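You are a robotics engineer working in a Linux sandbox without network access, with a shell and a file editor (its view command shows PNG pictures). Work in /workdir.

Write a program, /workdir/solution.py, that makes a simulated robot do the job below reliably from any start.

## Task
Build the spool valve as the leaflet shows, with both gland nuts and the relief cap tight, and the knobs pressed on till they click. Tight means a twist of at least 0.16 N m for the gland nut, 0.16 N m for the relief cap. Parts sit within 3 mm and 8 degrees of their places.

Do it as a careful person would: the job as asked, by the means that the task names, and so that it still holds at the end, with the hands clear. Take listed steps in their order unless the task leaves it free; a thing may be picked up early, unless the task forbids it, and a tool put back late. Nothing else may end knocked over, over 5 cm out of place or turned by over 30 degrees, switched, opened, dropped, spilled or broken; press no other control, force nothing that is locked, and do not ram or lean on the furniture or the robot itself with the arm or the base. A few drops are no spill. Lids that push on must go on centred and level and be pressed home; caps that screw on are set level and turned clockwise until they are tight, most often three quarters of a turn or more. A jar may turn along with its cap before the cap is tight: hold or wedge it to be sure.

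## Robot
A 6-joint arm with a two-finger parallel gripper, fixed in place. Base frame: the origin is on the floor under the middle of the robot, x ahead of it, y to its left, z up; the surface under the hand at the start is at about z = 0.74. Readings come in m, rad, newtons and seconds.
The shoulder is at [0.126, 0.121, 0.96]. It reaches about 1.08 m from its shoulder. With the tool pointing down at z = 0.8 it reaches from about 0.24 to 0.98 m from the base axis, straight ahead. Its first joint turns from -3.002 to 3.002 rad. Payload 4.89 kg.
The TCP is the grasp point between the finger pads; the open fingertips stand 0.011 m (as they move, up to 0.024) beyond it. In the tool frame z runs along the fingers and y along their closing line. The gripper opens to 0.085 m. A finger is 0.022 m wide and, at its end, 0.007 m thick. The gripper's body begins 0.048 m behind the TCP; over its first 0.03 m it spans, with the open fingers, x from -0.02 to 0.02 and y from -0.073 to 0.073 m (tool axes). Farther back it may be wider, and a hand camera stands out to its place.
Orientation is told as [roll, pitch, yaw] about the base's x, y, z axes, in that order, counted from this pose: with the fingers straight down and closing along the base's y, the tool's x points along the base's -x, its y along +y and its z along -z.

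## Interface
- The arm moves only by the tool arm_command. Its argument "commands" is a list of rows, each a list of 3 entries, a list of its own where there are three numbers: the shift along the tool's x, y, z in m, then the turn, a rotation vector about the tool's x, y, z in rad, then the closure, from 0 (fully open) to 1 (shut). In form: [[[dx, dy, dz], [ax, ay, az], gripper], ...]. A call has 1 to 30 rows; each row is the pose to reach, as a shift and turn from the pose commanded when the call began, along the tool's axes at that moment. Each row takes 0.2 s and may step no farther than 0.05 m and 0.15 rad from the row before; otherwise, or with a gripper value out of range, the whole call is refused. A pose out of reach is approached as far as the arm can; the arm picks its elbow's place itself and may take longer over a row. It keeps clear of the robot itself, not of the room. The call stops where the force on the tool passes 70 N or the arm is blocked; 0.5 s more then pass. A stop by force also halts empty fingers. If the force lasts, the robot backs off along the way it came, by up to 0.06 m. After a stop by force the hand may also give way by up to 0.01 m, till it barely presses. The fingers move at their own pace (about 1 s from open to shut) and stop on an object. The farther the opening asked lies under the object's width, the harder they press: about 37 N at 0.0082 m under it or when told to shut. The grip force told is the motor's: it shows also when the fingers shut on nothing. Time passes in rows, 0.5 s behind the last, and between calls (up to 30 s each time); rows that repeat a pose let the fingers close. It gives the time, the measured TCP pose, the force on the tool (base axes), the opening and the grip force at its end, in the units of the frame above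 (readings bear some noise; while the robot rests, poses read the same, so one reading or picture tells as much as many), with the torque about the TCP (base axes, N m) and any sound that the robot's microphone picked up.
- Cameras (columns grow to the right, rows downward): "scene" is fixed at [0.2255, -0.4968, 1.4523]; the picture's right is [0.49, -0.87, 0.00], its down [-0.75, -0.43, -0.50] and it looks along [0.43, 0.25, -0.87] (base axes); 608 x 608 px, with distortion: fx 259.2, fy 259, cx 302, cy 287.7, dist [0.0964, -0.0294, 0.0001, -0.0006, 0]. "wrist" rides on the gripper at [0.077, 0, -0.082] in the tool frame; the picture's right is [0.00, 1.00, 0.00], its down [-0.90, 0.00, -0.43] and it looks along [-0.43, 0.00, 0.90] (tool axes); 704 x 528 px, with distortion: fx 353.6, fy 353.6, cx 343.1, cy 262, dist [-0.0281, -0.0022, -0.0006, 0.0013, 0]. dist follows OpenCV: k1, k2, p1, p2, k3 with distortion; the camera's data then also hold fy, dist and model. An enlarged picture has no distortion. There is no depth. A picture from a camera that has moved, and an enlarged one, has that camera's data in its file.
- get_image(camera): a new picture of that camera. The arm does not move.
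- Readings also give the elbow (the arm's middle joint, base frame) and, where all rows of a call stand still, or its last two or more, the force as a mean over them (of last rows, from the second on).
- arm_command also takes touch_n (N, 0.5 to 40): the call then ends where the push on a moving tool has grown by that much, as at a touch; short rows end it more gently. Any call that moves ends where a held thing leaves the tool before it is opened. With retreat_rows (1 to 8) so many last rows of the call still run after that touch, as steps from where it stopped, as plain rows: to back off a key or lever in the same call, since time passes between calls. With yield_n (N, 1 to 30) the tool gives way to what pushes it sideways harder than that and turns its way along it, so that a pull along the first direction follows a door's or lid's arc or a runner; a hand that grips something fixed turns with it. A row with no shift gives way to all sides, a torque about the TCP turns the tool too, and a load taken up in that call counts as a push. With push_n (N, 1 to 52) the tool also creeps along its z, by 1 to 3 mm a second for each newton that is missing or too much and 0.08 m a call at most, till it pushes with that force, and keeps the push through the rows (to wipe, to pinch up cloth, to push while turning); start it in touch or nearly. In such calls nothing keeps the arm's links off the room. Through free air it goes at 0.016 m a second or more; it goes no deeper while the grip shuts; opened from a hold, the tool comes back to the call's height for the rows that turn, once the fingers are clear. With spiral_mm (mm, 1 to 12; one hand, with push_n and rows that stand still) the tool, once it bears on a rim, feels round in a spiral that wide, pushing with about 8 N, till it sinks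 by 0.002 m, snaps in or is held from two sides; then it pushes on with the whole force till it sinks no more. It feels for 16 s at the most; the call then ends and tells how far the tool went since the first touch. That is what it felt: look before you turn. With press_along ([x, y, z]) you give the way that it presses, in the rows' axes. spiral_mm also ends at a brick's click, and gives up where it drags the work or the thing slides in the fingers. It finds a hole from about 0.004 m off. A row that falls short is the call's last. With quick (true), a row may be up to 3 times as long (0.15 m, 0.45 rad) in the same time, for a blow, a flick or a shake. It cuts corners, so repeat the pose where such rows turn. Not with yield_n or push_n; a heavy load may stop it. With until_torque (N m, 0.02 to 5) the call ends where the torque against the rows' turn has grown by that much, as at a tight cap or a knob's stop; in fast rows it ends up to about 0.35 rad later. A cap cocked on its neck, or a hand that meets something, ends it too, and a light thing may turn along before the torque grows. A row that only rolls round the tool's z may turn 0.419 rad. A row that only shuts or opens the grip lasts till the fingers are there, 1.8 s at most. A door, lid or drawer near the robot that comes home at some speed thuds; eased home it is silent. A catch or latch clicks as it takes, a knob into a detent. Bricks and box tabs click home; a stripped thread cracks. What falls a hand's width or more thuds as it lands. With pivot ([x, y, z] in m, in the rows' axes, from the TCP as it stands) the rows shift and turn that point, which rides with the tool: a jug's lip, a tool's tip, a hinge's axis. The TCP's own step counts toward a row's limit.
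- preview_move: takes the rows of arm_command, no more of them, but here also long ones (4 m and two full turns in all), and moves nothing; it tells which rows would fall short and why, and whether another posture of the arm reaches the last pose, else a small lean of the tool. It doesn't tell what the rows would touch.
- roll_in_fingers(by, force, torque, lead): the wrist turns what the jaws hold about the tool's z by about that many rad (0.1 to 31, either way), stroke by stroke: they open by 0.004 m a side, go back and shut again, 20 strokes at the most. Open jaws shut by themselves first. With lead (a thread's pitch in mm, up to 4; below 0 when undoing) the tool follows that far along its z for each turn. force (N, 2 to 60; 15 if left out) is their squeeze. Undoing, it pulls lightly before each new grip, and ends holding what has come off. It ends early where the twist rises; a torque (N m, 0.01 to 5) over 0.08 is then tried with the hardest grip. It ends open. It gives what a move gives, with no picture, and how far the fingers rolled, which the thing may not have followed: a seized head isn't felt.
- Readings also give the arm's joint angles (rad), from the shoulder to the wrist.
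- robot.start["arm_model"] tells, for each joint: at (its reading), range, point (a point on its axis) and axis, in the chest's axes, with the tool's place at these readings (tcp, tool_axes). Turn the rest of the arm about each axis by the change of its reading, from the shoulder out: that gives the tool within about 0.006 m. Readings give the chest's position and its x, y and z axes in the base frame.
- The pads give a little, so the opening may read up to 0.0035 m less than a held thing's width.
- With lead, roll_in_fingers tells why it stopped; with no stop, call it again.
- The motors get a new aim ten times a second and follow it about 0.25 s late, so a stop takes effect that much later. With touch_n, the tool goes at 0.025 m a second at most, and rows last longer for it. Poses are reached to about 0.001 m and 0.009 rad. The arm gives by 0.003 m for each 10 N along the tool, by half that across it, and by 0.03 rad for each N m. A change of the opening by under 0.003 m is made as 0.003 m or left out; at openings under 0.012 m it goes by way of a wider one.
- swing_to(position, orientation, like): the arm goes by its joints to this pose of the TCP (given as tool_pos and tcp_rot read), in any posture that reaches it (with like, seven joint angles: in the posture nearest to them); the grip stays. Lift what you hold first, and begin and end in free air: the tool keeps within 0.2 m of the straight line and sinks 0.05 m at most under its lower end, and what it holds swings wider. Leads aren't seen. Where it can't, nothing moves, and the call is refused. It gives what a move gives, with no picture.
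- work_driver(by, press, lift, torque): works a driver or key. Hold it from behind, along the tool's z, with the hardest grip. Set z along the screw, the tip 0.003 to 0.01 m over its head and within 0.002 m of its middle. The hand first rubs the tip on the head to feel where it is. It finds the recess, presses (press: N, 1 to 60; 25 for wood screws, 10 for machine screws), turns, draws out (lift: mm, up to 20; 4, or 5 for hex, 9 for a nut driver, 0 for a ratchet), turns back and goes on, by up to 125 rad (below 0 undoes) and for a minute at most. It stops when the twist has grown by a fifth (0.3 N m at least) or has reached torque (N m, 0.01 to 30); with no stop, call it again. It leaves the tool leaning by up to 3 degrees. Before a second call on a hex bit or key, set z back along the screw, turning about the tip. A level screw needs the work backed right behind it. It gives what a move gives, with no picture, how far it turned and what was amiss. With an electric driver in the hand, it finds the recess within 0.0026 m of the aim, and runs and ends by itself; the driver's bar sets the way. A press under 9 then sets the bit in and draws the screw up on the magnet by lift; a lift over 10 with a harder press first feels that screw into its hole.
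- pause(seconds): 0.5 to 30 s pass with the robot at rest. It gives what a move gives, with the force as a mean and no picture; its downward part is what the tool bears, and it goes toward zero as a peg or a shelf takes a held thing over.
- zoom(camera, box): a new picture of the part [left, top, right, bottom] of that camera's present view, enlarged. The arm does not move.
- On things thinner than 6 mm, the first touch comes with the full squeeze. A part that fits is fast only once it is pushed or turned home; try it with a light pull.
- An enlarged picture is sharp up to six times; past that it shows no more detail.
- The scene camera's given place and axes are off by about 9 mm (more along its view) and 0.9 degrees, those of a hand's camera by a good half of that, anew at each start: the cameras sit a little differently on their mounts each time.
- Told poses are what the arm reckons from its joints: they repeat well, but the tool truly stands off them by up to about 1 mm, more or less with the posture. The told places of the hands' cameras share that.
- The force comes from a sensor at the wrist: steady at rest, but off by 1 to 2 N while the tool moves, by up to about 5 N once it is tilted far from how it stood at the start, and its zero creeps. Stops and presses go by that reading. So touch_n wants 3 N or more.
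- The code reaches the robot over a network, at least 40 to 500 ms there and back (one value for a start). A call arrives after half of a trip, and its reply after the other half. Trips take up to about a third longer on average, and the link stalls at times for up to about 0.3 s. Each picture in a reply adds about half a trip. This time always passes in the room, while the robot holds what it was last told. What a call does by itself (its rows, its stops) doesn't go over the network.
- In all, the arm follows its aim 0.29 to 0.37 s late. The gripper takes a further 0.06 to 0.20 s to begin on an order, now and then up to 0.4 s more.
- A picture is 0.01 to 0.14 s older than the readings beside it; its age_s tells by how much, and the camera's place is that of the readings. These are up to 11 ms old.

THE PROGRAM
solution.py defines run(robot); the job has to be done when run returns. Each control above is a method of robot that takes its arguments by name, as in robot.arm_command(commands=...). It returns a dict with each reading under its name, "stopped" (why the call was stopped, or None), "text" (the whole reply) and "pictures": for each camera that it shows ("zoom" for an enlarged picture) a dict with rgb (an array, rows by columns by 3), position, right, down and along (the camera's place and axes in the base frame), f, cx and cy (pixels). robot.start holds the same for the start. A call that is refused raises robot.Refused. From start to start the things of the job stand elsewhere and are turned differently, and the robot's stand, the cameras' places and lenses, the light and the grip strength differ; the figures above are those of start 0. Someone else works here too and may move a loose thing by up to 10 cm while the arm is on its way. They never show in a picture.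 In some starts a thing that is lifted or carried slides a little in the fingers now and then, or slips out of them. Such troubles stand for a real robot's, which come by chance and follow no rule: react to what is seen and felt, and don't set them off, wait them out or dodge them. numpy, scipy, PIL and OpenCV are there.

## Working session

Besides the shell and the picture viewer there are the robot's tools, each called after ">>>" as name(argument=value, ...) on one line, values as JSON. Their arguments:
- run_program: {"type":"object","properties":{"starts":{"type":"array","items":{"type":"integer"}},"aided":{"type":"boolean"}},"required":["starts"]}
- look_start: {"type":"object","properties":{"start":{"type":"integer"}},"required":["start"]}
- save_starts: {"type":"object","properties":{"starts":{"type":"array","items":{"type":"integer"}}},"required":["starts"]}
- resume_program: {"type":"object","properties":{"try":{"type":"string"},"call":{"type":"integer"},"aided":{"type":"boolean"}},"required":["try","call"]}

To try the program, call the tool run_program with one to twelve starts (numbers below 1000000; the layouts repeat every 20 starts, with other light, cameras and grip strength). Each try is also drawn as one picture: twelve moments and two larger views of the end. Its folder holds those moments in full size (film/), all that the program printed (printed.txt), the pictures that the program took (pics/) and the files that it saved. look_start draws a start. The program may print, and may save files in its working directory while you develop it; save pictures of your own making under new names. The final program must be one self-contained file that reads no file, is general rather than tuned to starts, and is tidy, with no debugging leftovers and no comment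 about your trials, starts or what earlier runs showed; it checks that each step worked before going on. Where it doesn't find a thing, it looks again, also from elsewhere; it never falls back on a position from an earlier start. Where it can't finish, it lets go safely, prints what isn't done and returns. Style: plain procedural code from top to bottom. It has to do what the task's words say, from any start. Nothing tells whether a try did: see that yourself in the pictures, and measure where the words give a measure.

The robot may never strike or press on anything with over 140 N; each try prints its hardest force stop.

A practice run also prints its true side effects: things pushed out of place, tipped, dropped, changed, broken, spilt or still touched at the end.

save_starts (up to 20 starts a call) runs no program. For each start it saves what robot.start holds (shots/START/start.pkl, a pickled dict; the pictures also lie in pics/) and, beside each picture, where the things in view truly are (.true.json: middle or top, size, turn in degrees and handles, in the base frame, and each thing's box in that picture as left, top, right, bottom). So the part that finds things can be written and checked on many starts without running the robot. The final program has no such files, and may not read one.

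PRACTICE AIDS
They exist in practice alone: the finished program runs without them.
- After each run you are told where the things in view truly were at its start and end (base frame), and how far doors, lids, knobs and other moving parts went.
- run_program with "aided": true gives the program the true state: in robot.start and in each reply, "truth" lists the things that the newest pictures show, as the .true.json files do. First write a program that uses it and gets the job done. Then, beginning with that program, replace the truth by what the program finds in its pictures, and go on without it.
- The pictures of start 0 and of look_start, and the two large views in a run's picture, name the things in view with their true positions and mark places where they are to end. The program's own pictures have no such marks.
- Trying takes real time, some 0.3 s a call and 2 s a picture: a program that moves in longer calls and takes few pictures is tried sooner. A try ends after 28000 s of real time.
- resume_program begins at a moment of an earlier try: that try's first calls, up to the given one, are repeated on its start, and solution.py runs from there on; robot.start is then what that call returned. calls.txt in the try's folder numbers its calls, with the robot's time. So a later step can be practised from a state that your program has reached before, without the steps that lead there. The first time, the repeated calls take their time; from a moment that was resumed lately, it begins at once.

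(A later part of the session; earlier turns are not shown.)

```bash
cd /workdir; wc -l src/*; cat src/build.sh; cat src/a_head.py src/b_arm.py
```

```text
  111 src/a_head.py
  133 src/b_arm.py
    4 src/build.sh
  191 src/c_pictures.py
   90 src/d_block.py
  251 src/e_parts.py
  187 src/f_bench.py
   76 src/g_survey.py
  262 src/h_handling.py
  184 src/i_mount.py
 1489 total
#!/bin/bash
# usage: build.sh [experiment]
cd /workdir/src; cat [a-z]_*.py > ../dev/core.py
if [ -n "$1" ]; then cat ../dev/core.py ../dev/$1.py > ../solution.py; else cp ../dev/core.py ../solution.py; fi
"""Builds the spool valve of the leaflet with the arm and its wrist camera.

The program finds the bolted block, calibrates the wrist camera on it, surveys
the bench and then mounts the parts in the leaflet's order. Parts are found by
fitting their outlines to the edges in enlarged pictures. A part that lies or
is far away is first stood up on a free spot and then taken from above.

Lengths are in metres unless a name or a comment says otherwise.
"""
from functools import lru_cache
from itertools import product
from types import SimpleNamespace as Record

import cv2
import numpy as np
from scipy.optimize import least_squares
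from scipy.spatial.transform import Rotation

MM = 0.001
UP = np.array([0.0, 0.0, 1.0])
BENCH = 0.74

# The arm and the hand.
SHOULDER = np.array([0.06, 0.0, 0.96])
UPPER_ARM, FOREARM, WRIST_LINK, SIDE_OFFSET, HAND_LENGTH = 0.425, 0.392, 0.1, 0.134, 0.242
WRIST_RADII = (0.042, 0.045, 0.06, 0.06, 0.055, 0.06, 0.05, 0.05)
ROLL_LIMIT = 2.95
FULL_GAP = 0.0852

# The wrist camera as told: place and axes (right, down, along) in the tool frame.
CAMERA_PLACE = np.array([0.077, 0.0, -0.082])
CAMERA_AXES = np.array([[0.0, 1.0, 0.0], [-0.9031, 0.0, -0.4294], [-0.4294, 0.0, 0.9031]])
FINGER_ROW = 292

# The block. Heights count from the bench; the first two necks take the spools.
BLOCK_HALF, PLATE_HALF = (0.0995, 0.029), (0.124, 0.044)
PLATE_TOP, BLOCK_TOP, NECK_TOP = 0.008, 0.067, 0.077
NECK_PLACES, NECK_RADII = (0.068, 0.0, -0.068), (0.017, 0.017, 0.012)
BOLT_PLACES, BOLT_TOP = (0.1145, 0.034), 0.014
PLUGS_HALF, PLUGS_TOP = (0.092, 0.005), 0.036
WIDE_NECK = ((14.25, -0.9), (15.15, 0.0), (15.8, 0.0), (16.6, -0.8))
NARROW_NECK = ((8.3, -0.9), (9.2, 0.0), (10.8, 0.0), (11.6, -0.8))

# The other things on the bench, and the bench's map.
BOARD_TOP = 0.012
LEAFLET_HALF, LEAFLET_SLOPE = (0.097, 0.212), 1.45
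FENCE = 0.45
CELL, MAP_SIZE = 0.002, 760


def shape(name, colour, steps, rims, width, hold, reversible=False):
    """A turned part, in mm: cylinders (radius, from, to), rims (radius, height), and how it is
    gripped: across what width, and how far above its foot the fingertips end."""
    return Record(name=name, colour=colour, steps=steps, rims=rims, reversible=reversible, width=width * MM,
                  hold=hold * MM, radius=max(step[0] for step in steps) * MM, length=steps[-1][2] * MM)


KINDS = {
    "sleeve": shape("valve sleeve", "steel", [(14, 0, 55.5)],
                    [(14, z) for z in (1, 11.1, 13.5, 26.5, 29, 42, 44.4, 54.5)]
                    + [(r, z) for z in (0, 55.5) for r in (11.2, 13)] + [(10.2, 1), (10.2, 54.5)], 28, 38, True),
    "spring": shape("spool spring", "blue", [(9, 0, 22)], [(9, 0), (9, 22), (6.2, 0), (6.2, 22)], 18, 11, True),
    "spool": shape("stemmed spool", "steel",
                   [(10, 0, 7.5), (7, 7.5, 13.3), (10, 13.3, 20), (7, 20, 26), (10, 26, 33), (6.1, 33, 79)],
                   [(10, z) for z in (0.5, 7, 13.8, 19.5, 26.5, 32.5)] + [(6.1, 78), (5, 79)], 12.2, 54),
    "nut": shape("gland nut", "brass", [(21, 0, 15)], [(21, 0), (21, 15), (6.7, 14.7), (17, 0)], 42.5, 3),
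    "knob": shape("spool knob", "black", [(12, 0, 12), (13, 12, 26)],
                  [(12, 0), (13, 14), (13, 23), (11.5, 25.7), (6.3, 0)], 26, 8),
    "ball": shape("steel ball", "glint", [(8, 0, 16)], [], 16, 2.5, True),
    "relief spring": shape("relief spring", "yellow", [(8, 0, 20)], [(8, 0), (8, 20), (5.2, 0), (5.2, 20)],
                           16, 10, True),
    "plunger": shape("bronze plunger", "bronze", [(8, 0, 16)], [(8, 0.8), (8, 15.2), (7.2, 16), (7.2, 0)], 16, 8, True),
    "cap": shape("relief cap", "red", [(16, 0, 24)], [(16, 0), (16, 22.5), (14.5, 24), (12, 0)], 32.5, 8),
}

# The leaflet's steps: the part, its necks, and in mm over the bench the height of its foot
# where it first meets the valve, where it comes to rest by itself, and when it is home.
STEPS = (("sleeve", (0, 1), 77, 21.7, 21.7), ("spring", (0, 1), 77, 22, 22), ("spool", (0, 1), 77, 44, 44),
         ("nut", (0, 1), 123, 75, 70.5), ("knob", (0, 1), 123, 112, 111), ("ball", (2,), 77, 34, 34),
         ("relief spring", (2,), 77, 48, 48), ("plunger", (2,), 77, 68, 68), ("cap", (2,), 84, 75, 70.5))
TIGHT = 0.26
PITCH = 0.0015

arm = Record()
world = Record()


class Stuck(Exception):
    """The job cannot go on."""


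def unit(vector):
    return vector / np.linalg.norm(vector, axis=-1, keepdims=True)


def heading(angle):
    return np.array([np.cos(angle), np.sin(angle), 0.0])


def turned(rotation_vector):
    return Rotation.from_rotvec(rotation_vector).as_matrix()


def angle_between(a, b):
    return float(np.arccos(np.clip(unit(a) @ unit(b), -1, 1)))


def flat_distance(a, b):
    return float(np.hypot(a[0] - b[0], a[1] - b[1]))


# ---------------------------------------------------------------- moving the arm

def attitude(yaw, lean=0.0):
    """Tool axes for a yaw; a positive lean tips the fingers along the yaw, camera on top."""
    return turned(yaw * UP) @ turned([0.0, -lean, 0.0]) @ np.diag([-1.0, 1.0, -1.0])


def wrist_axes(place, tool_z):
    """The arm's plane (its outward and sideward axes) and the wrist link's direction."""
    wrist = place - HAND_LENGTH * tool_z - SHOULDER
    swing = np.arctan2(wrist[1], wrist[0]) - np.arcsin(min(1.0, SIDE_OFFSET / np.hypot(*wrist[:2])))
    outward, sideward = heading(swing), heading(swing + np.pi / 2)
    return outward, sideward, unit(np.cross(tool_z, sideward))


def wrist_roll(place, axes):
    link = wrist_axes(place, axes[:, 2])[2]
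    return float(np.arctan2(np.cross(-link, axes[:, 0]) @ axes[:, 2], -link @ axes[:, 0]))


def arm_points(place, axes):
    """Middles of the wrist's joints and the forearm, or None if the pose is out of reach."""
    outward, sideward, link = wrist_axes(place, axes[:, 2])
    wrist = place - HAND_LENGTH * axes[:, 2]
    bend = wrist - WRIST_LINK * link
    reach = bend - SIDE_OFFSET * sideward - SHOULDER
    span = np.linalg.norm(reach)
    if not 0.25 < span < UPPER_ARM + FOREARM - 0.008 or reach @ outward < 0.16:
        return None
    if abs(wrist_roll(place, axes)) > ROLL_LIMIT or abs(axes[:, 2] @ sideward) > 0.9:
        return None
    foot = (span ** 2 + UPPER_ARM ** 2 - FOREARM ** 2) / (2 * span)
    elbow = SHOULDER + unit(reach) * foot + np.cross(unit(reach), sideward) * np.sqrt(UPPER_ARM ** 2 - foot ** 2)
    end = SHOULDER + reach
    return np.array([wrist + 0.1 * axes[:, 2], wrist + 0.05 * axes[:, 2], wrist, bend, (bend + end) / 2, end,
                     (3 * end + elbow) / 4, (end + elbow) / 2])


def tip_reach(gap):
    """How far the fingertips stand beyond the TCP at this opening."""
    return np.sqrt(0.0575 ** 2 - (gap / 2 - 0.0057) ** 2) - 0.033


def measured_place():
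    return np.array(arm.reading["tool_pos"]) - arm.bias


def measured_axes():
    return Rotation.from_euler("xyz", arm.reading["tcp_rot"]).as_matrix() @ attitude(0.0)


def trust_reading():
    arm.place, arm.axes = measured_place(), measured_axes()


def send(poses, **options):
    """Run rows given as base-frame poses; tell whether the arm got through all of them."""
    closure = float(np.clip(1 - arm.gap / FULL_GAP, 0, 1))
    rows = [[(arm.axes.T @ (place - arm.place)).tolist(),
             Rotation.from_matrix(arm.axes.T @ axes).as_rotvec().tolist(), closure] for place, axes in poses]
    arm.reading = arm.robot.arm_command(commands=rows, **options)
    arm.heard = arm.reading.get("heard") or ""
    if arm.reading["stopped"] or "out of reach" in arm.reading["text"]:
        trust_reading()
        return False
    arm.place, arm.axes = poses[-1]
    return True


def path(start, end, step=0.045, turn=0.13):
    """Poses from start to end that swing round the base and keep the wrist's roll in its range."""
    (p0, r0), (p1, r1) = start, end
    roll0, roll1 = wrist_roll(p0, r0), wrist_roll(p1, r1)
    radii = [flat_distance(p, SHOULDER) for p in (p0, p1)]
    bearings = [np.arctan2(p[1], p[0] - SHOULDER[0]) for p in (p0, p1)]
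    swing = abs(bearings[1] - bearings[0])
    length = np.linalg.norm([swing * max(radii), radii[1] - radii[0], p1[2] - p0[2]])
    count = max(1, int(np.ceil(length / step)))
    while True:
        poses = []
        for s in np.arange(1, count + 1) / count:
            place = SHOULDER + np.interp(s, (0, 1), radii) * heading(np.interp(s, (0, 1), bearings))
            place[2] = p0[2] + s * (p1[2] - p0[2])
            z = unit(r0[:, 2] + s * (r1[:, 2] - r0[:, 2]))
            x = turned(z * (roll0 + s * (roll1 - roll0))) @ -wrist_axes(place, z)[2]
            poses.append((place, np.column_stack([x, np.cross(z, x), z])))
        chain = Rotation.from_matrix([r0] + [axes for _, axes in poses])
        largest = (chain[:-1].inv() * chain[1:]).magnitude().max()
        if largest <= turn:
            return poses
        count = int(np.ceil(count * largest / turn))


def follow(poses):
    """Run a path through free air and come to rest at its end."""
    poses = poses + poses[-1:]
    for first in range(0, len(poses), 18):
        if not send(poses[first:first + 18]):
            return False
    trust_reading()
    return True


def glide(place, axes=None, step=0.04, turn=0.13, **options):
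    """A short straight move by dead reckoning; after a stop the tool is reckoned to be on that line."""
    start, old = arm.place, arm.axes
    way, spin = place - start, Rotation.from_matrix(old.T @ (old if axes is None else axes)).as_rotvec()
    count = int(np.clip(np.ceil(max(np.linalg.norm(way) / step, np.linalg.norm(spin) / turn)), 1, 28))
    poses = [(start + way * (i + 1) / count, old @ turned(spin * (i + 1) / count)) for i in range(count)]
    if send(poses + poses[-1:], **options):
        return True
    if np.linalg.norm(spin) < 0.05:
        arm.place, arm.axes = start + unit(way) * (unit(way) @ (arm.place - start)), old
    return False


def lower(depth, touch=4.0):
    """Go straight down gently; tell whether the way was free."""
    return glide(arm.place - depth * UP, step=0.004, touch_n=touch)


def push(force, **options):
    send([(arm.place, arm.axes)] * 3, push_n=force, **options)
    arm.place = measured_place()


def set_gap(gap):
    """Drive the fingers to an opening and tell the opening reached."""
    arm.gap = gap
    send([(arm.place, arm.axes)] * 2)
    return arm.reading["finger_gap"]
```

```bash
cd /workdir; cat src/c_pictures.py src/d_block.py
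```

```text
# ---------------------------------------------------------------- pictures

def make_view(rgb, place, axes, focus, centre):
    """A pinhole picture with its edge field; a gradient's angle is doubled so that its sign is lost."""
    light = cv2.GaussianBlur(np.log(rgb.astype(np.float32) + 20), (0, 0), 0.8)
    gx, gy = (cv2.Sobel(light, cv2.CV_32F, *order, scale=1 / 8) for order in ((1, 0), (0, 1)))
    edges = np.dstack([(gx * gx - gy * gy).mean(2), (2 * gx * gy).mean(2)])
    power = np.linalg.norm(edges, axis=2, keepdims=True) + 1e-12
    edges *= 1 / (power + 0.035 * np.sqrt(power))
    return Record(rgb=rgb, edges=edges, place=place, axes=axes, focus=focus, centre=np.array(centre))


def corrected(view, mount):
    """The view with its camera moved by a shift and a turn along the camera's own axes."""
    moved = {"place": view.place + view.axes.T @ mount[:3], "axes": turned(mount[3:]).T @ view.axes}
    return Record(**{**vars(view), **moved})


def photo(box):
    picture = arm.robot.zoom(camera="wrist", box=[int(round(b)) for b in box])["pictures"]["zoom"]
    left, _, right = np.linalg.svd([picture["right"], picture["down"], picture["along"]])
    view = make_view(picture["rgb"], np.array(picture["position"]), left @ right, picture["f"],
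                     (picture["cx"], picture["cy"]))
    tool_axes = view.axes.T @ CAMERA_AXES
    tool_place = view.place - tool_axes @ CAMERA_PLACE
    view.tool = arm.pictured = (tool_place, tool_axes)
    arm.biases.append(np.array(arm.reading["tool_pos"]) - tool_place)
    arm.bias = np.mean(arm.biases, axis=0)
    return corrected(view, world.mount)


def wrist_camera(place, axes):
    """The wrist camera, without a picture, for a pose of the tool."""
    lens = arm.robot.start["pictures"]["wrist"]
    told = Record(place=place + axes @ CAMERA_PLACE, axes=CAMERA_AXES @ axes.T, focus=lens["f"],
                  centre=np.array([lens["cx"], lens["cy"]]))
    return corrected(told, world.mount)


def photo_of(point, field):
    """An enlarged picture that shows so wide a field round a point."""
    camera = wrist_camera(arm.place, arm.axes)
    half = np.clip(field * pixels_per_metre(camera, point) / 2, 56, 350) * np.array([1, 0.75])
    middle = np.clip(project(camera, point), half, np.array([704, 528]) - half)
    return photo(np.r_[middle - half, middle + half])


def viewpoint(point, distance, axes, pitch=0.0):
    """Where the TCP stands if the camera sees the point from that far, so many radians above its axis."""
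    ray = CAMERA_AXES[2] * np.cos(pitch) - CAMERA_AXES[1] * np.sin(pitch)
    return point - axes @ (CAMERA_PLACE + distance * ray)


def project(view, points):
    local = (points - view.place) @ view.axes.T
    return view.centre + view.focus * local[..., :2] / np.maximum(local[..., 2:], 0.01)


def on_level(view, pixels, height):
    """The points at a height that these pixels show."""
    slopes = (np.asarray(pixels, float) - view.centre) / view.focus
    rays = slopes @ view.axes[:2] + view.axes[2]
    return view.place + rays * (height - view.place[2]) / np.minimum(rays[..., 2:], -0.05)


def pixels_per_metre(view, point):
    return view.focus / max(0.01, (point - view.place) @ view.axes[2])


def in_picture(view, pixels, border=2):
    return np.all((pixels >= border) & (pixels < np.array(view.rgb.shape[1::-1]) - border), axis=-1)


def sample(image, pixels):
    return cv2.remap(image, np.clip(pixels, -9, 9999).astype(np.float32), None, cv2.INTER_LINEAR)


def from_above(view, height, pixel):
    """The view as a camera at the same place, looking straight down, would show it at a scale."""
    rows, columns = view.rgb.shape[:2]
    corners = on_level(view, [(0, 0), (columns, 0), (columns, rows), (0, rows)], height)[:, :2]
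    corners = np.clip(corners, view.place[:2] - 0.7, view.place[:2] + 0.7)
    low, high = corners.min(0), corners.max(0)
    above = Record(place=view.place, axes=np.diag([1.0, -1.0, -1.0]), focus=(view.place[2] - height) / pixel,
                   centre=np.array([view.place[0] - low[0], high[1] - view.place[1]]) / pixel)
    grid = np.dstack(np.meshgrid(*(np.arange(n) for n in ((high - low) / pixel).astype(int))))
    source = project(view, on_level(above, grid, height)).astype(np.float32)
    soft = cv2.GaussianBlur(view.rgb, (0, 0), max(0.3, 0.35 * pixel * view.focus / (view.place[2] - height)))
    rgb = cv2.remap(soft, source, None, cv2.INTER_LINEAR, borderMode=cv2.BORDER_REPLICATE)
    above = make_view(rgb, above.place, above.axes, above.focus, above.centre)
    above.edges *= in_picture(view, source)[..., None]
    return above


# An outline is a tuple (points, tangents, weights); hidden points weigh nothing.

def joined(outlines):
    return tuple(np.concatenate(pieces) for pieces in zip(*outlines))


def ring(centre, radius, count):
    outward = np.array([heading(angle) for angle in np.linspace(0, 2 * np.pi, count, endpoint=False)])
    return centre + radius * outward, np.cross(UP, outward), np.ones(count)


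def line(start, end, count):
    shares = (np.arange(count)[:, None] + 0.5) / count
    return start + shares * (end - start), np.tile(unit(end - start), (count, 1)), np.ones(count)


def rectangle(centre, yaw, half):
    along, across = heading(yaw) * half[0], heading(yaw + np.pi / 2) * half[1]
    return np.array([centre + a * along + b * across for a, b in ((1, 1), (-1, 1), (-1, -1), (1, -1))])


def border(corners, spacing):
    return joined(line(a, b, int(round(np.linalg.norm(b - a) / spacing)))
                  for a, b in zip(corners, np.roll(corners, -1, axis=0)))


def traced(view, outline):
    """An outline's pixels, their normals, and the normals with doubled angles."""
    points, tangents, _ = outline
    pixels = project(view, points)
    along = unit(project(view, points + 1e-4 * tangents) - pixels + 1e-9)
    normals = along[:, ::-1] * [1, -1]
    doubled = np.column_stack([normals[:, 0] ** 2 - normals[:, 1] ** 2, 2 * normals[:, 0] * normals[:, 1]])
    return pixels, normals, doubled


def edge_response(view, outline):
    """How well edges run along each point of an outline (about 0 by chance, 1 at best), and its weight."""
    pixels, normals, doubled = traced(view, outline)
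    response = (sample(view.edges, pixels + np.array([-1, 0, 1])[:, None, None] * normals) * doubled).sum(-1)
    return response.max(0), outline[2] * in_picture(view, pixels)


def edge_score(view, outline):
    response, weights = edge_response(view, outline)
    return float(weights @ response / max(weights.sum(), 0.6 * len(weights)))


def slide(view, outline, reach, count=1, least=-1.0):
    """The shifts in pixels, within a reach, that lay the outline best on the edges, with their scores."""
    shown = outline[2] > 0
    pixels, _, doubled = traced(view, [column[shown] for column in outline])
    cells, reach = np.rint(pixels).astype(int), reach.astype(int)
    low = cells.min(0)
    template = np.zeros((*(cells.max(0) - low + 1)[::-1], 2), np.float32)
    np.add.at(template, tuple((cells - low).T[::-1]), doubled / len(cells))
    size = 2 * reach + template.shape[1::-1]
    window = cv2.warpAffine(view.edges, np.column_stack([np.eye(2), reach - low]), tuple(size.tolist()))
    scores = cv2.matchTemplate(window, template, cv2.TM_CCORR)
    peaks = []
    for _ in range(count):
        _, score, _, spot = cv2.minMaxLoc(scores)
        if score > least:
            peaks.append((spot - reach, score))
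        cv2.circle(scores, spot, 12, -1.0, -1)
    return peaks


def align(scene, guess, spread, widths):
    """Adjust parameters, known to within a spread, till outlines lie on edges.

    scene(parameters) lists pairs of a view and an outline. Each round looks for
    edges within one of the widths on either side of the outline.
    """
    values, spread = np.array(guess, float), np.array(spread, float)
    nudges = np.minimum(spread, 1e-3) * 0.05
    steps = np.linspace(-2, 2, 17)[:, None]
    for width in widths:
        pairs = scene(values)
        nudged = [scene(values + nudge) for nudge in np.diag(nudges)]
        normal_matrix, pull = np.diag(spread ** -2), (guess - values) / spread ** 2
        for k, (view, outline) in enumerate(pairs):
            pixels, normals, doubled = traced(view, outline)
            scale = pixels_per_metre(view, outline[0].mean(0))
            reach = max(1.5, width * scale)
            response = (sample(view.edges, pixels + (reach * steps)[..., None] * normals) * doubled).sum(-1)
            votes = np.maximum(response, 0) ** 4 * np.exp(-steps ** 2 / 2)
            offsets = reach * (votes * steps).sum(0) / (votes.sum(0) + 1e-9)
            weights = outline[2] * in_picture(view, pixels) * np.sqrt(votes.max(0)) / reach ** 2
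            slopes = np.column_stack([((project(other[k][0], other[k][1][0]) - pixels) * normals).sum(1) / nudge
                                      for other, nudge in zip(nudged, nudges)])
            normal_matrix = normal_matrix + slopes.T @ (weights[:, None] * slopes)
            pull = pull + slopes.T @ (weights * offsets)
        values = values + np.linalg.solve(normal_matrix, pull)
    return values


# ---------------------------------------------------------------- the block

def neck_outline(index, top):
    rims = NARROW_NECK if index == 2 else WIDE_NECK
    return joined(ring(top + rise * MM * UP, radius * MM, 36) for radius, rise in rims)


def neck_tops(block):
    """The middles of the necks' tops for a block given as x, y, the bench's height, and yaw."""
    return np.array([block[:3] + NECK_TOP * UP + place * heading(block[3]) for place in NECK_PLACES])


def block_outline(block):
    edge = border(rectangle(block[:3] + BLOCK_TOP * UP, block[3], BLOCK_HALF), 0.0015)
    return joined([edge] + [neck_outline(k, top) for k, top in enumerate(neck_tops(block))])


def spot_block(view, bench, yaws):
    """The best place for the block in a picture, and its score."""
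    above = from_above(view, bench + BLOCK_TOP, 1.2 * MM)
    above.edges = cv2.GaussianBlur(above.edges, (0, 0), 1.3)
    middle = on_level(above, np.array(above.rgb.shape[1::-1]) / 2, bench + BLOCK_TOP)
    trials = []
    for yaw in yaws:
        block = np.r_[middle[:2], bench, yaw]
        (offset, score), = slide(above, block_outline(block), np.array(above.rgb.shape[1::-1]) / 2)
        trials.append((score, block + np.r_[offset * [1, -1] * 1.2 * MM, 0, 0]))
    fits = []
    for _, block in sorted(trials, key=lambda trial: -trial[0])[:4]:
        block = align(lambda b: [(view, block_outline(b))], block, (0.02, 0.02, 0.03, 0.1),
                      np.geomspace(3 * MM, 0.5 * MM, 10))
        scores = [edge_score(view, neck_outline(k, top)) for k, top in enumerate(neck_tops(block))]
        fits.append((min(edge_score(view, block_outline(block)), 1.3 * np.mean(scores)), block))
    return max(fits, key=lambda fit: fit[0])


def find_block():
    """Scan the reach of the arm, beginning where the fixed camera points, till the block shows."""
    scene = arm.robot.start["pictures"]["scene"]
    aim = scene["position"] + scene["along"] * (BENCH - scene["position"][2]) / scene["along"][2]
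    first = np.arctan2(aim[1], aim[0] - SHOULDER[0])
    for radius in (0.72, 0.5, 0.9):
        for bearing in first + np.array([0.0, 0.5, -0.5, 1.0, -1.0, 1.6, -1.6]):
            axes = attitude(bearing)
            place = viewpoint(np.r_[SHOULDER[:2], BENCH] + radius * heading(bearing), 0.46, axes, 0.22)
            if abs(bearing) > 1.7 or not travel(place, axes):
                continue
            score, block = spot_block(photo((0, 0, 704, 528)), BENCH, np.arange(0, 2 * np.pi, 0.05))
            if score > 0.3:
                view = photo_of(neck_tops(block)[1], 0.3)
                score, block = spot_block(view, block[2], block[3] + np.array([-0.04, 0, 0.04, np.pi]))
                if score > 0.5:
                    return block, view
    raise Stuck("the valve block was not found")


def calibrate(block, first_view):
    """Work out how the wrist camera sits on its mount, and the block's pose, from many sides."""
    facing = block[3] + np.pi / 2
    if heading(facing) @ block[:3] < 0:
        facing += np.pi
    sightings = [(first_view, block)]
    for turn, lean, distance in ((2.6, 0.0, 0.34), (1.57, -0.35, 0.24), (1.57, 0.2, 0.3), (0.0, 0.25, 0.3),
                                 (0.0, -0.4, 0.22), (-1.57, 0.0, 0.2), (-2.6, -0.3, 0.26), (-1.2, 0.2, 0.33),
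                                 (0.0, 0.0, 0.19)):
        axes = attitude(facing + turn, lean)
        middle = neck_tops(block)[1]
        place = viewpoint(middle, distance, axes, 0.15)
        if not travel(place, axes):
            continue
        view = photo_of(middle, 0.25)
        score, seen = spot_block(view, block[2], block[3] + np.array([-0.03, 0.0, 0.03]))
        if score > 0.35:
            sightings.append((view, seen))
    if len(sightings) < 5:
        raise Stuck("the block was not seen from enough sides to calibrate the camera")

    def misfit(values):
        errors = [(project(corrected(view, values[4:]), neck_tops(values[:4])) - project(view, neck_tops(seen)))
                  / pixels_per_metre(view, seen[:3]) / MM for view, seen in sightings]
        return np.r_[np.ravel(errors), values[4:] / 0.03]

    values = least_squares(misfit, np.r_[block, np.zeros(6)], loss="soft_l1", f_scale=0.5, x_scale=MM).x
    values = align(lambda v: [(corrected(view, v[4:]), block_outline(v[:4])) for view, _ in sightings], values,
                   np.full(10, 0.005), np.geomspace(1.2 * MM, 0.4 * MM, 8))
    world.block, world.bench, world.mount, world.facing = values[:4], values[2], values[4:], facing
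    world.necks = neck_tops(world.block)
    return [corrected(view, world.mount) for view, _ in sightings]
```

```bash
cd /workdir; cat src/e_parts.py src/f_bench.py
```

```text
# ---------------------------------------------------------------- the parts' shapes

@lru_cache(maxsize=None)
def own_outline(kind):
    """A part's rims and flanks about its middle, with z along its axis and y toward the eye."""
    shape = KINDS[kind]
    pieces = [ring(z * MM * UP, r * MM, int(4 * r) + 12) for r, z in shape.rims]
    pieces += [line(np.array([x, 0, z0]) * MM, np.array([x, 0, z1]) * MM, int((z1 - z0) / 1.2) + 1)
               for r, z0, z1 in shape.steps for x in (r, -r)]
    points, tangents, _ = joined(pieces)
    return points - shape.length / 2 * UP, tangents


def ball_outline(centre, sight):
    """The ball's rim and the line where it mirrors the horizon."""
    level = ring(np.zeros(3), 1.0, 40)[0]
    first = unit(np.cross(sight, [0.0, 1.0, 0.0]))
    rim, horizon = level[:, :2] @ np.array([first, np.cross(sight, first)]), unit(level + sight)
    tangents = [unit(np.roll(curve, -1, axis=0) - np.roll(curve, 1, axis=0)) for curve in (rim, horizon)]
    return centre + KINDS["ball"].radius * np.vstack([rim, horizon]), np.vstack(tangents), np.ones(80)


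def part_outline(kind, centre, axis, eye):
    """A part's outline as seen from a point."""
    sight = eye - centre
    if kind == "ball":
        return ball_outline(centre, unit(sight))
    points, tangents = own_outline(kind)
    front = unit(sight - axis * (sight @ axis))
    frame = np.array([front[[1, 2, 0]] * axis[[2, 0, 1]] - front[[2, 0, 1]] * axis[[1, 2, 0]], front, axis])
    rays = frame @ sight - points
    radius, low, high = (np.array(KINDS[kind].steps).T * MM)[..., None]
    ends = [(z - KINDS[kind].length / 2 - points[:, 2]) / (rays[:, 2] + 1e-12) for z in (low + 1.1 * MM, high - 1.1 * MM)]
    enter, leave = np.minimum(*ends), np.maximum(*ends)
    nearest = -(points[:, :2] * rays[:, :2]).sum(1) / ((rays[:, :2] ** 2).sum(1) + 1e-12)
    share = np.clip(nearest, np.maximum(enter, 0), leave)
    inside = np.hypot(points[:, 0] + share * rays[:, 0], points[:, 1] + share * rays[:, 1]) < radius - 0.15 * MM
    hidden = (inside & (leave > 0)).any(0)
    return centre + points @ frame, tangents @ frame, 1.0 - hidden


def postures(kind):
    """The ways in which a part can rest, as directions of its axis from foot to top."""
    if kind == "ball":
        return [UP]
    count = int(KINDS[kind].length / 0.0035) + 4
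    lying = [heading(angle) for angle in np.arange(count) * np.pi / count]
    if KINDS[kind].reversible:
        return [UP] + lying
    return [UP] + lying + [-axis for axis in lying] + ([] if kind == "spool" else [-UP])


def spine(part):
    """Points along a part's axis; seen from above, the part reaches its radius beyond them."""
    shape = KINDS[part.kind]
    return part.centre + np.outer(np.linspace(-1, 1, 7), part.axis) * max(0, shape.length / 2 - shape.radius * 0.8)


def rest_height(kind, axis):
    """How high a part's middle is over what it rests on."""
    shape = KINDS[kind]
    if kind == "ball":
        return shape.radius
    return shape.length / 2 * abs(axis[2]) + shape.radius * np.hypot(*axis[:2])


def colours(view):
    """Masks of a view's colours, judged against the colour of the bench."""
    if not hasattr(view, "colours"):
        light = np.log(cv2.GaussianBlur(view.rgb, (0, 0), 1.0).astype(np.float32) + 8) - world.bench_colour
        red, blue, level = light[..., 0] - light[..., 1], light[..., 2] - light[..., 1], light.mean(2)
        green = (abs(red) < 0.04) & (abs(blue) < 0.04) & (abs(level) < 0.6)
        if green.mean() > 0.15:
            level -= np.clip(np.median(level[green]), -0.25, 0.25)
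        grey, warm = np.hypot(red - 0.05, blue - 0.03) < 0.22, (blue < -0.3) & (red > 0.08)
        view.colours = {
            "blue": blue > 0.3, "red": (red > 0.55) & (blue > -0.35), "yellow": warm & (blue < -0.86),
            "bronze": warm & (red > -0.55 * blue), "brass": warm & (red <= -0.55 * blue) & (blue > -0.92),
            "black": grey & (level < -0.42) & (level > -1.3), "steel": grey, "cream": grey & (level > 0.36) & (red > 0.04),
            "glint": grey & ((view.rgb[..., 1] > 235) | (level - cv2.blur(level, (45, 45)) > 0.55)) & (level > 0.45),
            "bench": (np.hypot(red, blue) < 0.09) & (level > -0.6) & (level < 0.33)}
    return view.colours


def behind_block(points, eye):
    """Which of the points the block, or what is mounted on it, hides from the eye."""
    boxes = [((-BLOCK_HALF[0], -BLOCK_HALF[1], 0), (*BLOCK_HALF, BLOCK_TOP - 2 * MM))]
    boxes += [((NECK_PLACES[neck] - radius, -radius, BLOCK_TOP), (NECK_PLACES[neck] + radius, radius, top))
              for neck, radius, top in world.mounted]
    along = heading(world.block[3])
    frame = np.array([along, (-along[1], along[0], 0), UP]).T
    start, way = ((points - world.block[:3]) @ frame)[..., None, :], ((eye - points) @ frame + 1e-9)[..., None, :]
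    ends = [(corner - start) / way for corner in np.array(boxes).transpose(1, 0, 2)]
    return (np.maximum(np.minimum(*ends).max(-1), 0) < np.maximum(*ends).min(-1)).any(-1)


def seen_outline(view, kind, centre, axis):
    points, tangents, weights = part_outline(kind, centre, axis, view.place)
    return points, tangents, weights * ~behind_block(points, view.place)


def colour_score(view, kind, centre, axis):
    """How far a part's colour fills its place in the picture and ends at its outline."""
    points = part_outline(kind, centre, axis, view.place)[0]
    inner = np.zeros(view.rgb.shape[:2], np.uint8)
    cv2.fillConvexPoly(inner, cv2.convexHull(np.rint(project(view, points)).astype(np.int32)), 1)
    x, y, width, height = cv2.boundingRect(inner)
    pad = int(4 * MM * pixels_per_metre(view, centre)) + 1
    window = np.s_[max(0, y - pad):y + height + pad, max(0, x - pad):x + width + pad]
    inner, masks, colour = inner[window], colours(view), KINDS[kind].colour
    if not inner.any():
        return 0.0
    outer = cv2.distanceTransform(1 - inner, cv2.DIST_L2, 3)
    outer = (outer > pad / 3) & (outer < pad)
    filled = masks[colour][window][inner > 0].mean()
    if colour == "steel":
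        return float(min(1, filled / 0.8) * min(1, 1.6 - 1.6 * masks["cream"][window][inner > 0].mean()))
    spilt = masks[colour][window][outer].mean() if outer.any() else 0.0
    if colour == "glint":
        busy = (np.linalg.norm(view.edges[window][outer], axis=1) > 0.7).mean() if outer.any() else 0.0
        return float(min(1, filled / 0.025) * (1 - busy) * (1 - spilt) * masks["steel"][window][inner > 0].mean())
    return float(min(1, filled / 0.6) * (1 - spilt * (0.25 if colour == "black" else 0.8)))


def showing(views, kind, centre, axis):
    """The views that show most of a part in that place."""
    found = []
    for view in views:
        if in_picture(view, project(view, centre)):
            points, _, weights = part_outline(kind, centre, axis, view.place)
            shown = in_picture(view, project(view, points)) & ~behind_block(points, view.place)
            if weights @ shown > 0.55 * weights.sum():
                found.append(view)
    return found


def part_score(views, kind, centre, axis):
    """How well a part in this pose explains the views; its top and its foot both have to show."""
    found, shown = np.zeros(2), np.full(2, 1e-9)
    for view in views:
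        outline = seen_outline(view, kind, centre, axis)
        response, weights = edge_response(view, outline)
        upper = (outline[0] - centre) @ axis > 0
        halves = np.array([upper, ~upper]) * weights
        found += halves @ response * colour_score(view, kind, centre, axis)
        shown += halves.sum(1)
    trust = shown / (shown + 8 * len(views))
    return float(np.exp(trust @ np.log(np.maximum(found / shown, 0.02)) / max(trust.sum(), 1e-9))) if views else 0.0


def fit_part(views, part, widest=1.6 * MM):
    """Refine where a part rests on its floor, and score it."""
    views = showing(views, part.kind, part.centre, part.axis)

    def pose(values):
        return part.kind, np.r_[values[:2], part.centre[2]], turned(values[2] * UP) @ part.axis

    kind, centre, axis = pose(align(lambda v: [(view, seen_outline(view, *pose(v))) for view in views],
                                    np.r_[part.centre[:2], 0], (0.01, 0.01, 0.2), np.geomspace(widest, 0.3 * MM, 7)))
    return Record(kind=kind, centre=centre, axis=axis, score=part_score(views, kind, centre, axis))


def can_rest(part):
    """Whether the part has a floor under it and is in the way of nothing fixed."""
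    foot = part.centre[2] - rest_height(part.kind, part.axis)
    beside, over = distances(world.floors + world.studs + world.leaflet, np.c_[spine(part)[:, :2], np.full(7, foot)])
    clash = (over < -3 * MM) & (beside < 0.7 * KINDS[part.kind].radius - 2 * MM)
    carried = ((abs(over[3]) < 2 * MM) & (beside[3] < 4 * MM))[:len(world.floors)].any()
    return not clash.any() and (carried or foot < world.bench + 2 * MM)


def blurred(view):
    """The view at about 0.8 mm a pixel with its edges spread out, for rough searches."""
    if not hasattr(view, "blurred"):
        middle = on_level(view, np.array(view.rgb.shape[1::-1]) / 2, world.bench + 0.015)
        factor = min(1.0, 1 / (0.8 * MM * pixels_per_metre(view, middle)))
        rgb = cv2.resize(view.rgb, None, fx=factor, fy=factor, interpolation=cv2.INTER_AREA)
        view.blurred = make_view(rgb, view.place, view.axes, view.focus * factor, (view.centre + 0.5) * factor - 0.5)
        view.blurred.edges = cv2.GaussianBlur(view.blurred.edges, (0, 0), 1.0)
    return view.blurred


def guesses(view, views, kind, spot, reach):
    """Rough poses of a part near a spot, searched in one view and rated in all."""
    rough = blurred(view)
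    found = []
    for floor in floors_near(spot, reach):
        for axis in postures(kind):
            centre = np.r_[spot[:2], floor + rest_height(kind, axis)]
            outline = seen_outline(view, kind, centre, axis)
            if outline[2].sum() < 12:
                continue
            half = np.full(2, reach * pixels_per_metre(rough, centre))
            for offset, score in slide(rough, outline, half, 3 if axis[2] else 2, 0.13):
                place = on_level(rough, project(rough, centre) + offset, centre[2])
                found.append(Record(kind=kind, centre=place, axis=axis, score=score))
    found = [guess for guess in sorted(found, key=lambda guess: -guess.score) if can_rest(guess)]
    found = [guess for guess in found if guess.axis[2]] + [guess for guess in found if not guess.axis[2]][:5]
    for guess in found:
        pose = kind, guess.centre, guess.axis
        guess.score = part_score([blurred(other) for other in showing(views, *pose)], *pose)
    return found


def worth_a_search(view, kind, spot, reach):
    """Whether the picture holds the part's colour round a spot; for steel, sharp edges do."""
    scale = pixels_per_metre(view, spot)
    low, high = (np.maximum(0, project(view, spot) + sign * reach * scale).astype(int) for sign in (-1, 1))
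    window = np.s_[low[1]:high[1], low[0]:high[0]]
    colour, masks = KINDS[kind].colour, colours(view)
    if colour == "steel":
        other = (masks["cream"][window] | ~masks["steel"][window]).astype(np.uint8)
        other = cv2.dilate(cv2.erode(other, None, iterations=int(3 * MM * scale)), None, iterations=int(5 * MM * scale))
        sharp = (np.linalg.norm(view.edges[window], axis=2) > 0.6) & (other == 0)
        return sharp.sum() / scale > 0.012
    return masks[colour][window].sum() / scale ** 2 > {"black": 80, "glint": 2}.get(colour, 20) * MM ** 2


def overlap(first, second):
    """Whether two parts would be in each other's way."""
    nearest = np.linalg.norm(spine(first)[:, None, :2] - spine(second)[:, :2], axis=2).min()
    return nearest < 0.6 * (KINDS[first.kind].radius + KINDS[second.kind].radius)


def detect(views, wanted, spots, reach=0.026):
    """The loose parts that the views show round some spots; wanted tells how many of each kind there are."""
    rough = []
    for spot in spots:
        spot = np.r_[spot[:2], world.bench + 0.02]
        near = [view for view in views if in_picture(view, project(view, spot), 0)]
        near.sort(key=lambda view: np.abs(project(view, spot) / view.rgb.shape[1::-1] - 0.5).max()
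                  + behind_block(spot - 0.015 * UP, view.place))
        if near and floors_near(spot, reach):
            for kind in wanted:
                if worth_a_search(near[0], kind, spot, reach):
                    rough += guesses(near[0], views, kind, spot, reach)
    fits = []
    for kind, count in wanted.items():
        tried = []
        for guess in sorted((g for g in rough if g.kind == kind and g.score > 0.1), key=lambda g: -g.score):
            if len(tried) < 4 * count + 2 and not any(
                    np.linalg.norm(guess.centre - old.centre) < 4 * MM and guess.axis @ old.axis > 0.9 for old in tried):
                tried.append(guess)
        fits += [fit_part(views, guess) for guess in tried]
    parts = []
    for fit in sorted(fits, key=lambda fit: -fit.score * (KINDS[fit.kind].length * KINDS[fit.kind].radius) ** 0.2):
        if fit.score > 0.17 and can_rest(fit) and not any(overlap(fit, part) for part in parts):
            parts.append(fit)
    return sorted(parts, key=lambda part: -part.score)


# ---------------------------------------------------------------- what stands on the bench

def solid(centre, yaw, half, top, rounding=0.0, slope=0.0):
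    """An obstacle: a rounded box from the bench up to a top, which may rise along the yaw."""
    return np.array([centre[0], centre[1], yaw, half[0], half[1], rounding, top, slope])


def distances(solids, points):
    """From each point to each solid: the distance seen from above, and the height over its top."""
    x, y, yaw, half_x, half_y, rounding, top, slope = np.array(solids).T
    dx, dy = points[..., 0, None] - x, points[..., 1, None] - y
    along, across = dx * np.cos(yaw) + dy * np.sin(yaw), dy * np.cos(yaw) - dx * np.sin(yaw)
    out_x, out_y = abs(along) - half_x, abs(across) - half_y
    beside = np.hypot(np.maximum(out_x, 0), np.maximum(out_y, 0)) + np.minimum(np.maximum(out_x, out_y), 0)
    over = points[..., 2, None] - top - slope * (np.minimum(along, half_x) + half_x)
    return beside - rounding, over / np.hypot(1, slope)


def floors_near(spot, reach):
    """The heights at which a part may rest near a spot."""
    solids = world.floors + world.leaflet
    beside = distances(solids, np.asarray(spot))[0]
    buried = max([solid[6] + solid[7] for solid, gap in zip(solids, beside) if gap < -reach], default=0)
    tops = {world.bench} | {solid[6] for solid, gap in zip(world.floors, beside) if gap < reach}
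    return sorted(top for top in tops if top >= buried)


def map_cells(points):
    return np.clip((points[..., :2] - world.block[:2]) / CELL + MAP_SIZE / 2, 0, MAP_SIZE - 1).astype(int)


def map_points(cells):
    return (np.asarray(cells) - MAP_SIZE / 2 + 0.5) * CELL + world.block[:2]


def colour_map(views, colour, height):
    """For each cell of the bench's map, how many views show it and how many of them in that colour."""
    cells = np.dstack(np.meshgrid(np.arange(MAP_SIZE), np.arange(MAP_SIZE), indexing="ij"))
    points = np.dstack([map_points(cells), np.full((MAP_SIZE, MAP_SIZE), world.bench + height)])
    seen, coloured = np.zeros((2, MAP_SIZE, MAP_SIZE), int)
    for view in views:
        pixels = project(view, points)
        shown = in_picture(view, pixels)
        seen[shown] += 1
        coloured[shown] += colours(view)[colour][tuple(pixels[shown].astype(int).T[::-1])]
    return seen, coloured


def map_fixtures(views):
    """Enter the block, the cream boards and the leaflet as obstacles."""
    world.floors = [solid(world.block, world.block[3], PLATE_HALF, world.bench + PLATE_TOP),
                    solid(world.block, world.block[3], BLOCK_HALF, world.bench + BLOCK_TOP)]
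    world.studs = [solid(bolt, 0, (0, 0), world.bench + BOLT_TOP)
                   for bolt in rectangle(world.block[:3], world.block[3], BOLT_PLACES)]
    world.studs += [solid(top, 0, (0, 0), top[2], radius) for top, radius in zip(world.necks, NECK_RADII)]
    world.guards = [solid(bolt, 0, (0, 0), world.bench + BOLT_TOP, 0.007) for bolt in world.studs[:4]]
    world.guards += [solid(world.block[:3] - 0.029 * heading(world.facing), world.block[3], PLUGS_HALF,
                           world.bench + PLUGS_TOP),
                     solid(world.block[:3] + (FENCE + 0.5) * heading(world.facing), world.facing, (0.5, 2.0), 3.0)]
    world.leaflet = []
    seen, cream = colour_map(views, "cream", 0.01)
    mask = ((cream > 0) & (cream >= 0.6 * seen)).astype(np.uint8)
    cv2.fillConvexPoly(mask, map_cells(rectangle(world.block[:3], world.block[3], PLATE_HALF))[:, ::-1], 0)
    mask = cv2.morphologyEx(mask, cv2.MORPH_CLOSE, np.ones((3, 3), np.uint8))
    for contour in cv2.findContours(mask, cv2.RETR_EXTERNAL, cv2.CHAIN_APPROX_NONE)[0]:
        points = map_points(contour[:, 0, ::-1]).astype(np.float32)
        centre, size, angle = cv2.minAreaRect(points)
        if max(size) > 0.3:
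            world.leaflet += leaflet_behind(points)
        elif max(size) > 0.1 and min(size) > 0.035 and cv2.contourArea(points) > 0.6 * size[0] * size[1]:
            world.floors.append(solid(centre, np.radians(angle), np.array(size) / 2 + MM, world.bench + BOARD_TOP))


def leaflet_behind(points):
    """The slope that rises behind the straight front edge of a large cream patch."""
    yaws = world.facing + np.arange(-0.8, 0.8, 0.004)
    depths = points @ np.array([np.cos(yaws), np.sin(yaws)])
    on_edge = depths < np.percentile(depths, 1, axis=0) + 4 * MM
    best = on_edge.sum(0).argmax()
    back, side = heading(yaws[best])[:2], heading(yaws[best] + np.pi / 2)[:2]
    ends = np.percentile(points[on_edge[:, best]] @ side, (0, 100))
    if np.ptp(ends) < 0.2:
        return []
    front = np.median(depths[on_edge[:, best], best]) - 0.002
    half_width = max(np.ptp(ends) / 2, LEAFLET_HALF[1] + max(0, LEAFLET_HALF[1] - np.ptp(ends) / 2))
    return [solid((front + LEAFLET_HALF[0]) * back + ends.mean() * side, yaws[best], (LEAFLET_HALF[0], half_width),
                  world.bench, slope=LEAFLET_SLOPE)]


def part_solids(part):
    shape = KINDS[part.kind]
    if abs(part.axis[2]) > 0.7 or part.kind == "ball":
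        foot = part.centre[2] - shape.length / 2
        steps = shape.steps if part.axis[2] > 0 else [(shape.radius / MM, 0, shape.length / MM)]
        return [solid(part.centre, 0, (0, 0), foot + top * MM, radius * MM) for radius, _, top in steps]
    return [solid(part.centre + part.axis * ((low + high) * MM - shape.length) / 2, np.arctan2(*part.axis[1::-1]),
                  ((high - low) * MM / 2, radius * MM), part.centre[2] + radius * MM)
            for radius, low, high in shape.steps]


def fixed_solids():
    mounted = [solid(world.necks[neck], 0, (0, 0), world.bench + top, radius) for neck, radius, top in world.mounted]
    bench = solid(SHOULDER, 0, (3.0, 3.0), world.bench)
    return [bench] + world.floors + world.studs + world.guards + world.leaflet + mounted


def loose_solids(but=None):
    return [solid for part in world.parts if part is not but and part.sure for solid in part_solids(part)]


# ---------------------------------------------------------------- keeping clear

@lru_cache(maxsize=None)
def hand_spheres(narrow, wide):
    """Spheres (x, y, z, radius) that wrap the hand while its opening goes from narrow to wide."""
    spheres = [(0.083, 0, -0.094, 0.021), (0.055, 0, -0.108, 0.012), (-0.048, 0, -0.093, 0.022), (0, 0, -0.115, 0.042)]
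    for rise, half, thick in ((0, 0.011, 0.007), (0.008, 0.011, 0.009), (0.018, 0.011, 0.012), (0.03, 0.012, 0.014),
                              (0.038, 0.0195, 0.024), (0.047, 0.0195, 0.032), (0.065, 0.0195, 0.033),
                              (0.09, 0.02, 0.033)):
        inner = narrow / 2 if rise < 0.06 else 0
        spheres += [(x, side * y, tip_reach(narrow) - rise, 0) for x in np.linspace(-half, half, 5)
                    for y in np.linspace(inner, wide / 2 + thick, 3 if rise < 0.035 else 5) for side in (1, -1)]
    return np.array(spheres)


def held_spheres(hold):
    shape = KINDS[hold.kind]
    return np.array([np.r_[hold.centre + hold.axis * along, shape.radius]
                     for along in np.linspace(-1, 1, 5) * max(0, shape.length / 2 - shape.radius / 2)])


def room(place, axes, spheres, solids):
    """The least distance of the hand and wrist from the solids; height counts threefold."""
    wrist = arm_points(place, axes)
    if wrist is None:
        return -1.0
    if not solids:
        return 1.0
    points = np.vstack([place + spheres[:, :3] @ axes.T, wrist])
    radii = np.r_[spheres[:, 3], WRIST_RADII][:, None]
    beside, over = distances(solids, points)
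    beside, over = beside - radii, 3 * (over - radii)
    return float(np.where((beside > 0) & (over > 0), np.hypot(beside, over), np.maximum(beside, over)).min())


def climb(place, axes, level):
    """Poses from this one straight up to a level, drawn toward the base where the arm is too short."""
    poses = [(place, axes)]
    while place[2] < level - 0.1 * MM:
        place = place + min(0.035, level - place[2]) * UP
        inward = unit((SHOULDER - place) * [1, 1, 0])
        place = next((place + pull * inward for pull in np.arange(0, 0.031, 0.005)
                      if arm_points(place + pull * inward, axes) is not None), place)
        poses.append((place, axes))
    return poses


def route(start, end, spheres, solids):
    """The lowest free way up, across and down between two poses, or None."""
    level = max(start[0][2], end[0][2])
    while level < max(start[0][2], end[0][2], world.bench + 0.36) + 0.01:
        up, down = climb(*start, level), climb(*end, level)
        if all(room(*pose, spheres, solids) > 0.024 for pose in path(up[-1], down[-1], 0.012, 0.1)):
            return up[1:] + path(up[-1], down[-1]) + down[-2::-1]
        level += 0.015
    return None


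def travel(place, axes):
    """Take the hand, and what it holds, clear of everything to a pose; tell whether it got there."""
    if arm_points(place, axes) is None:
        return False
    gap = round(max(arm.gap, arm.reading["finger_gap"]), 3)
    spheres = hand_spheres(gap, gap)
    if arm.hold:
        spheres = np.vstack([spheres, held_spheres(arm.hold)])
    solids = fixed_solids() + loose_solids()
    start, end = (arm.place, arm.axes), (place, axes)
    poses = route(start, end, spheres, solids)
    if poses is None:
        bearing = np.arctan2(*(arm.place + place - 2 * SHOULDER)[1::-1])
        between = np.r_[SHOULDER[:2], world.bench + 0.3] + 0.55 * heading(bearing), attitude(bearing)
        legs = route(start, between, spheres, solids), route(between, end, spheres, solids)
        poses = legs[0] + legs[1] if all(legs) else None
    return poses is not None and follow(poses)
```

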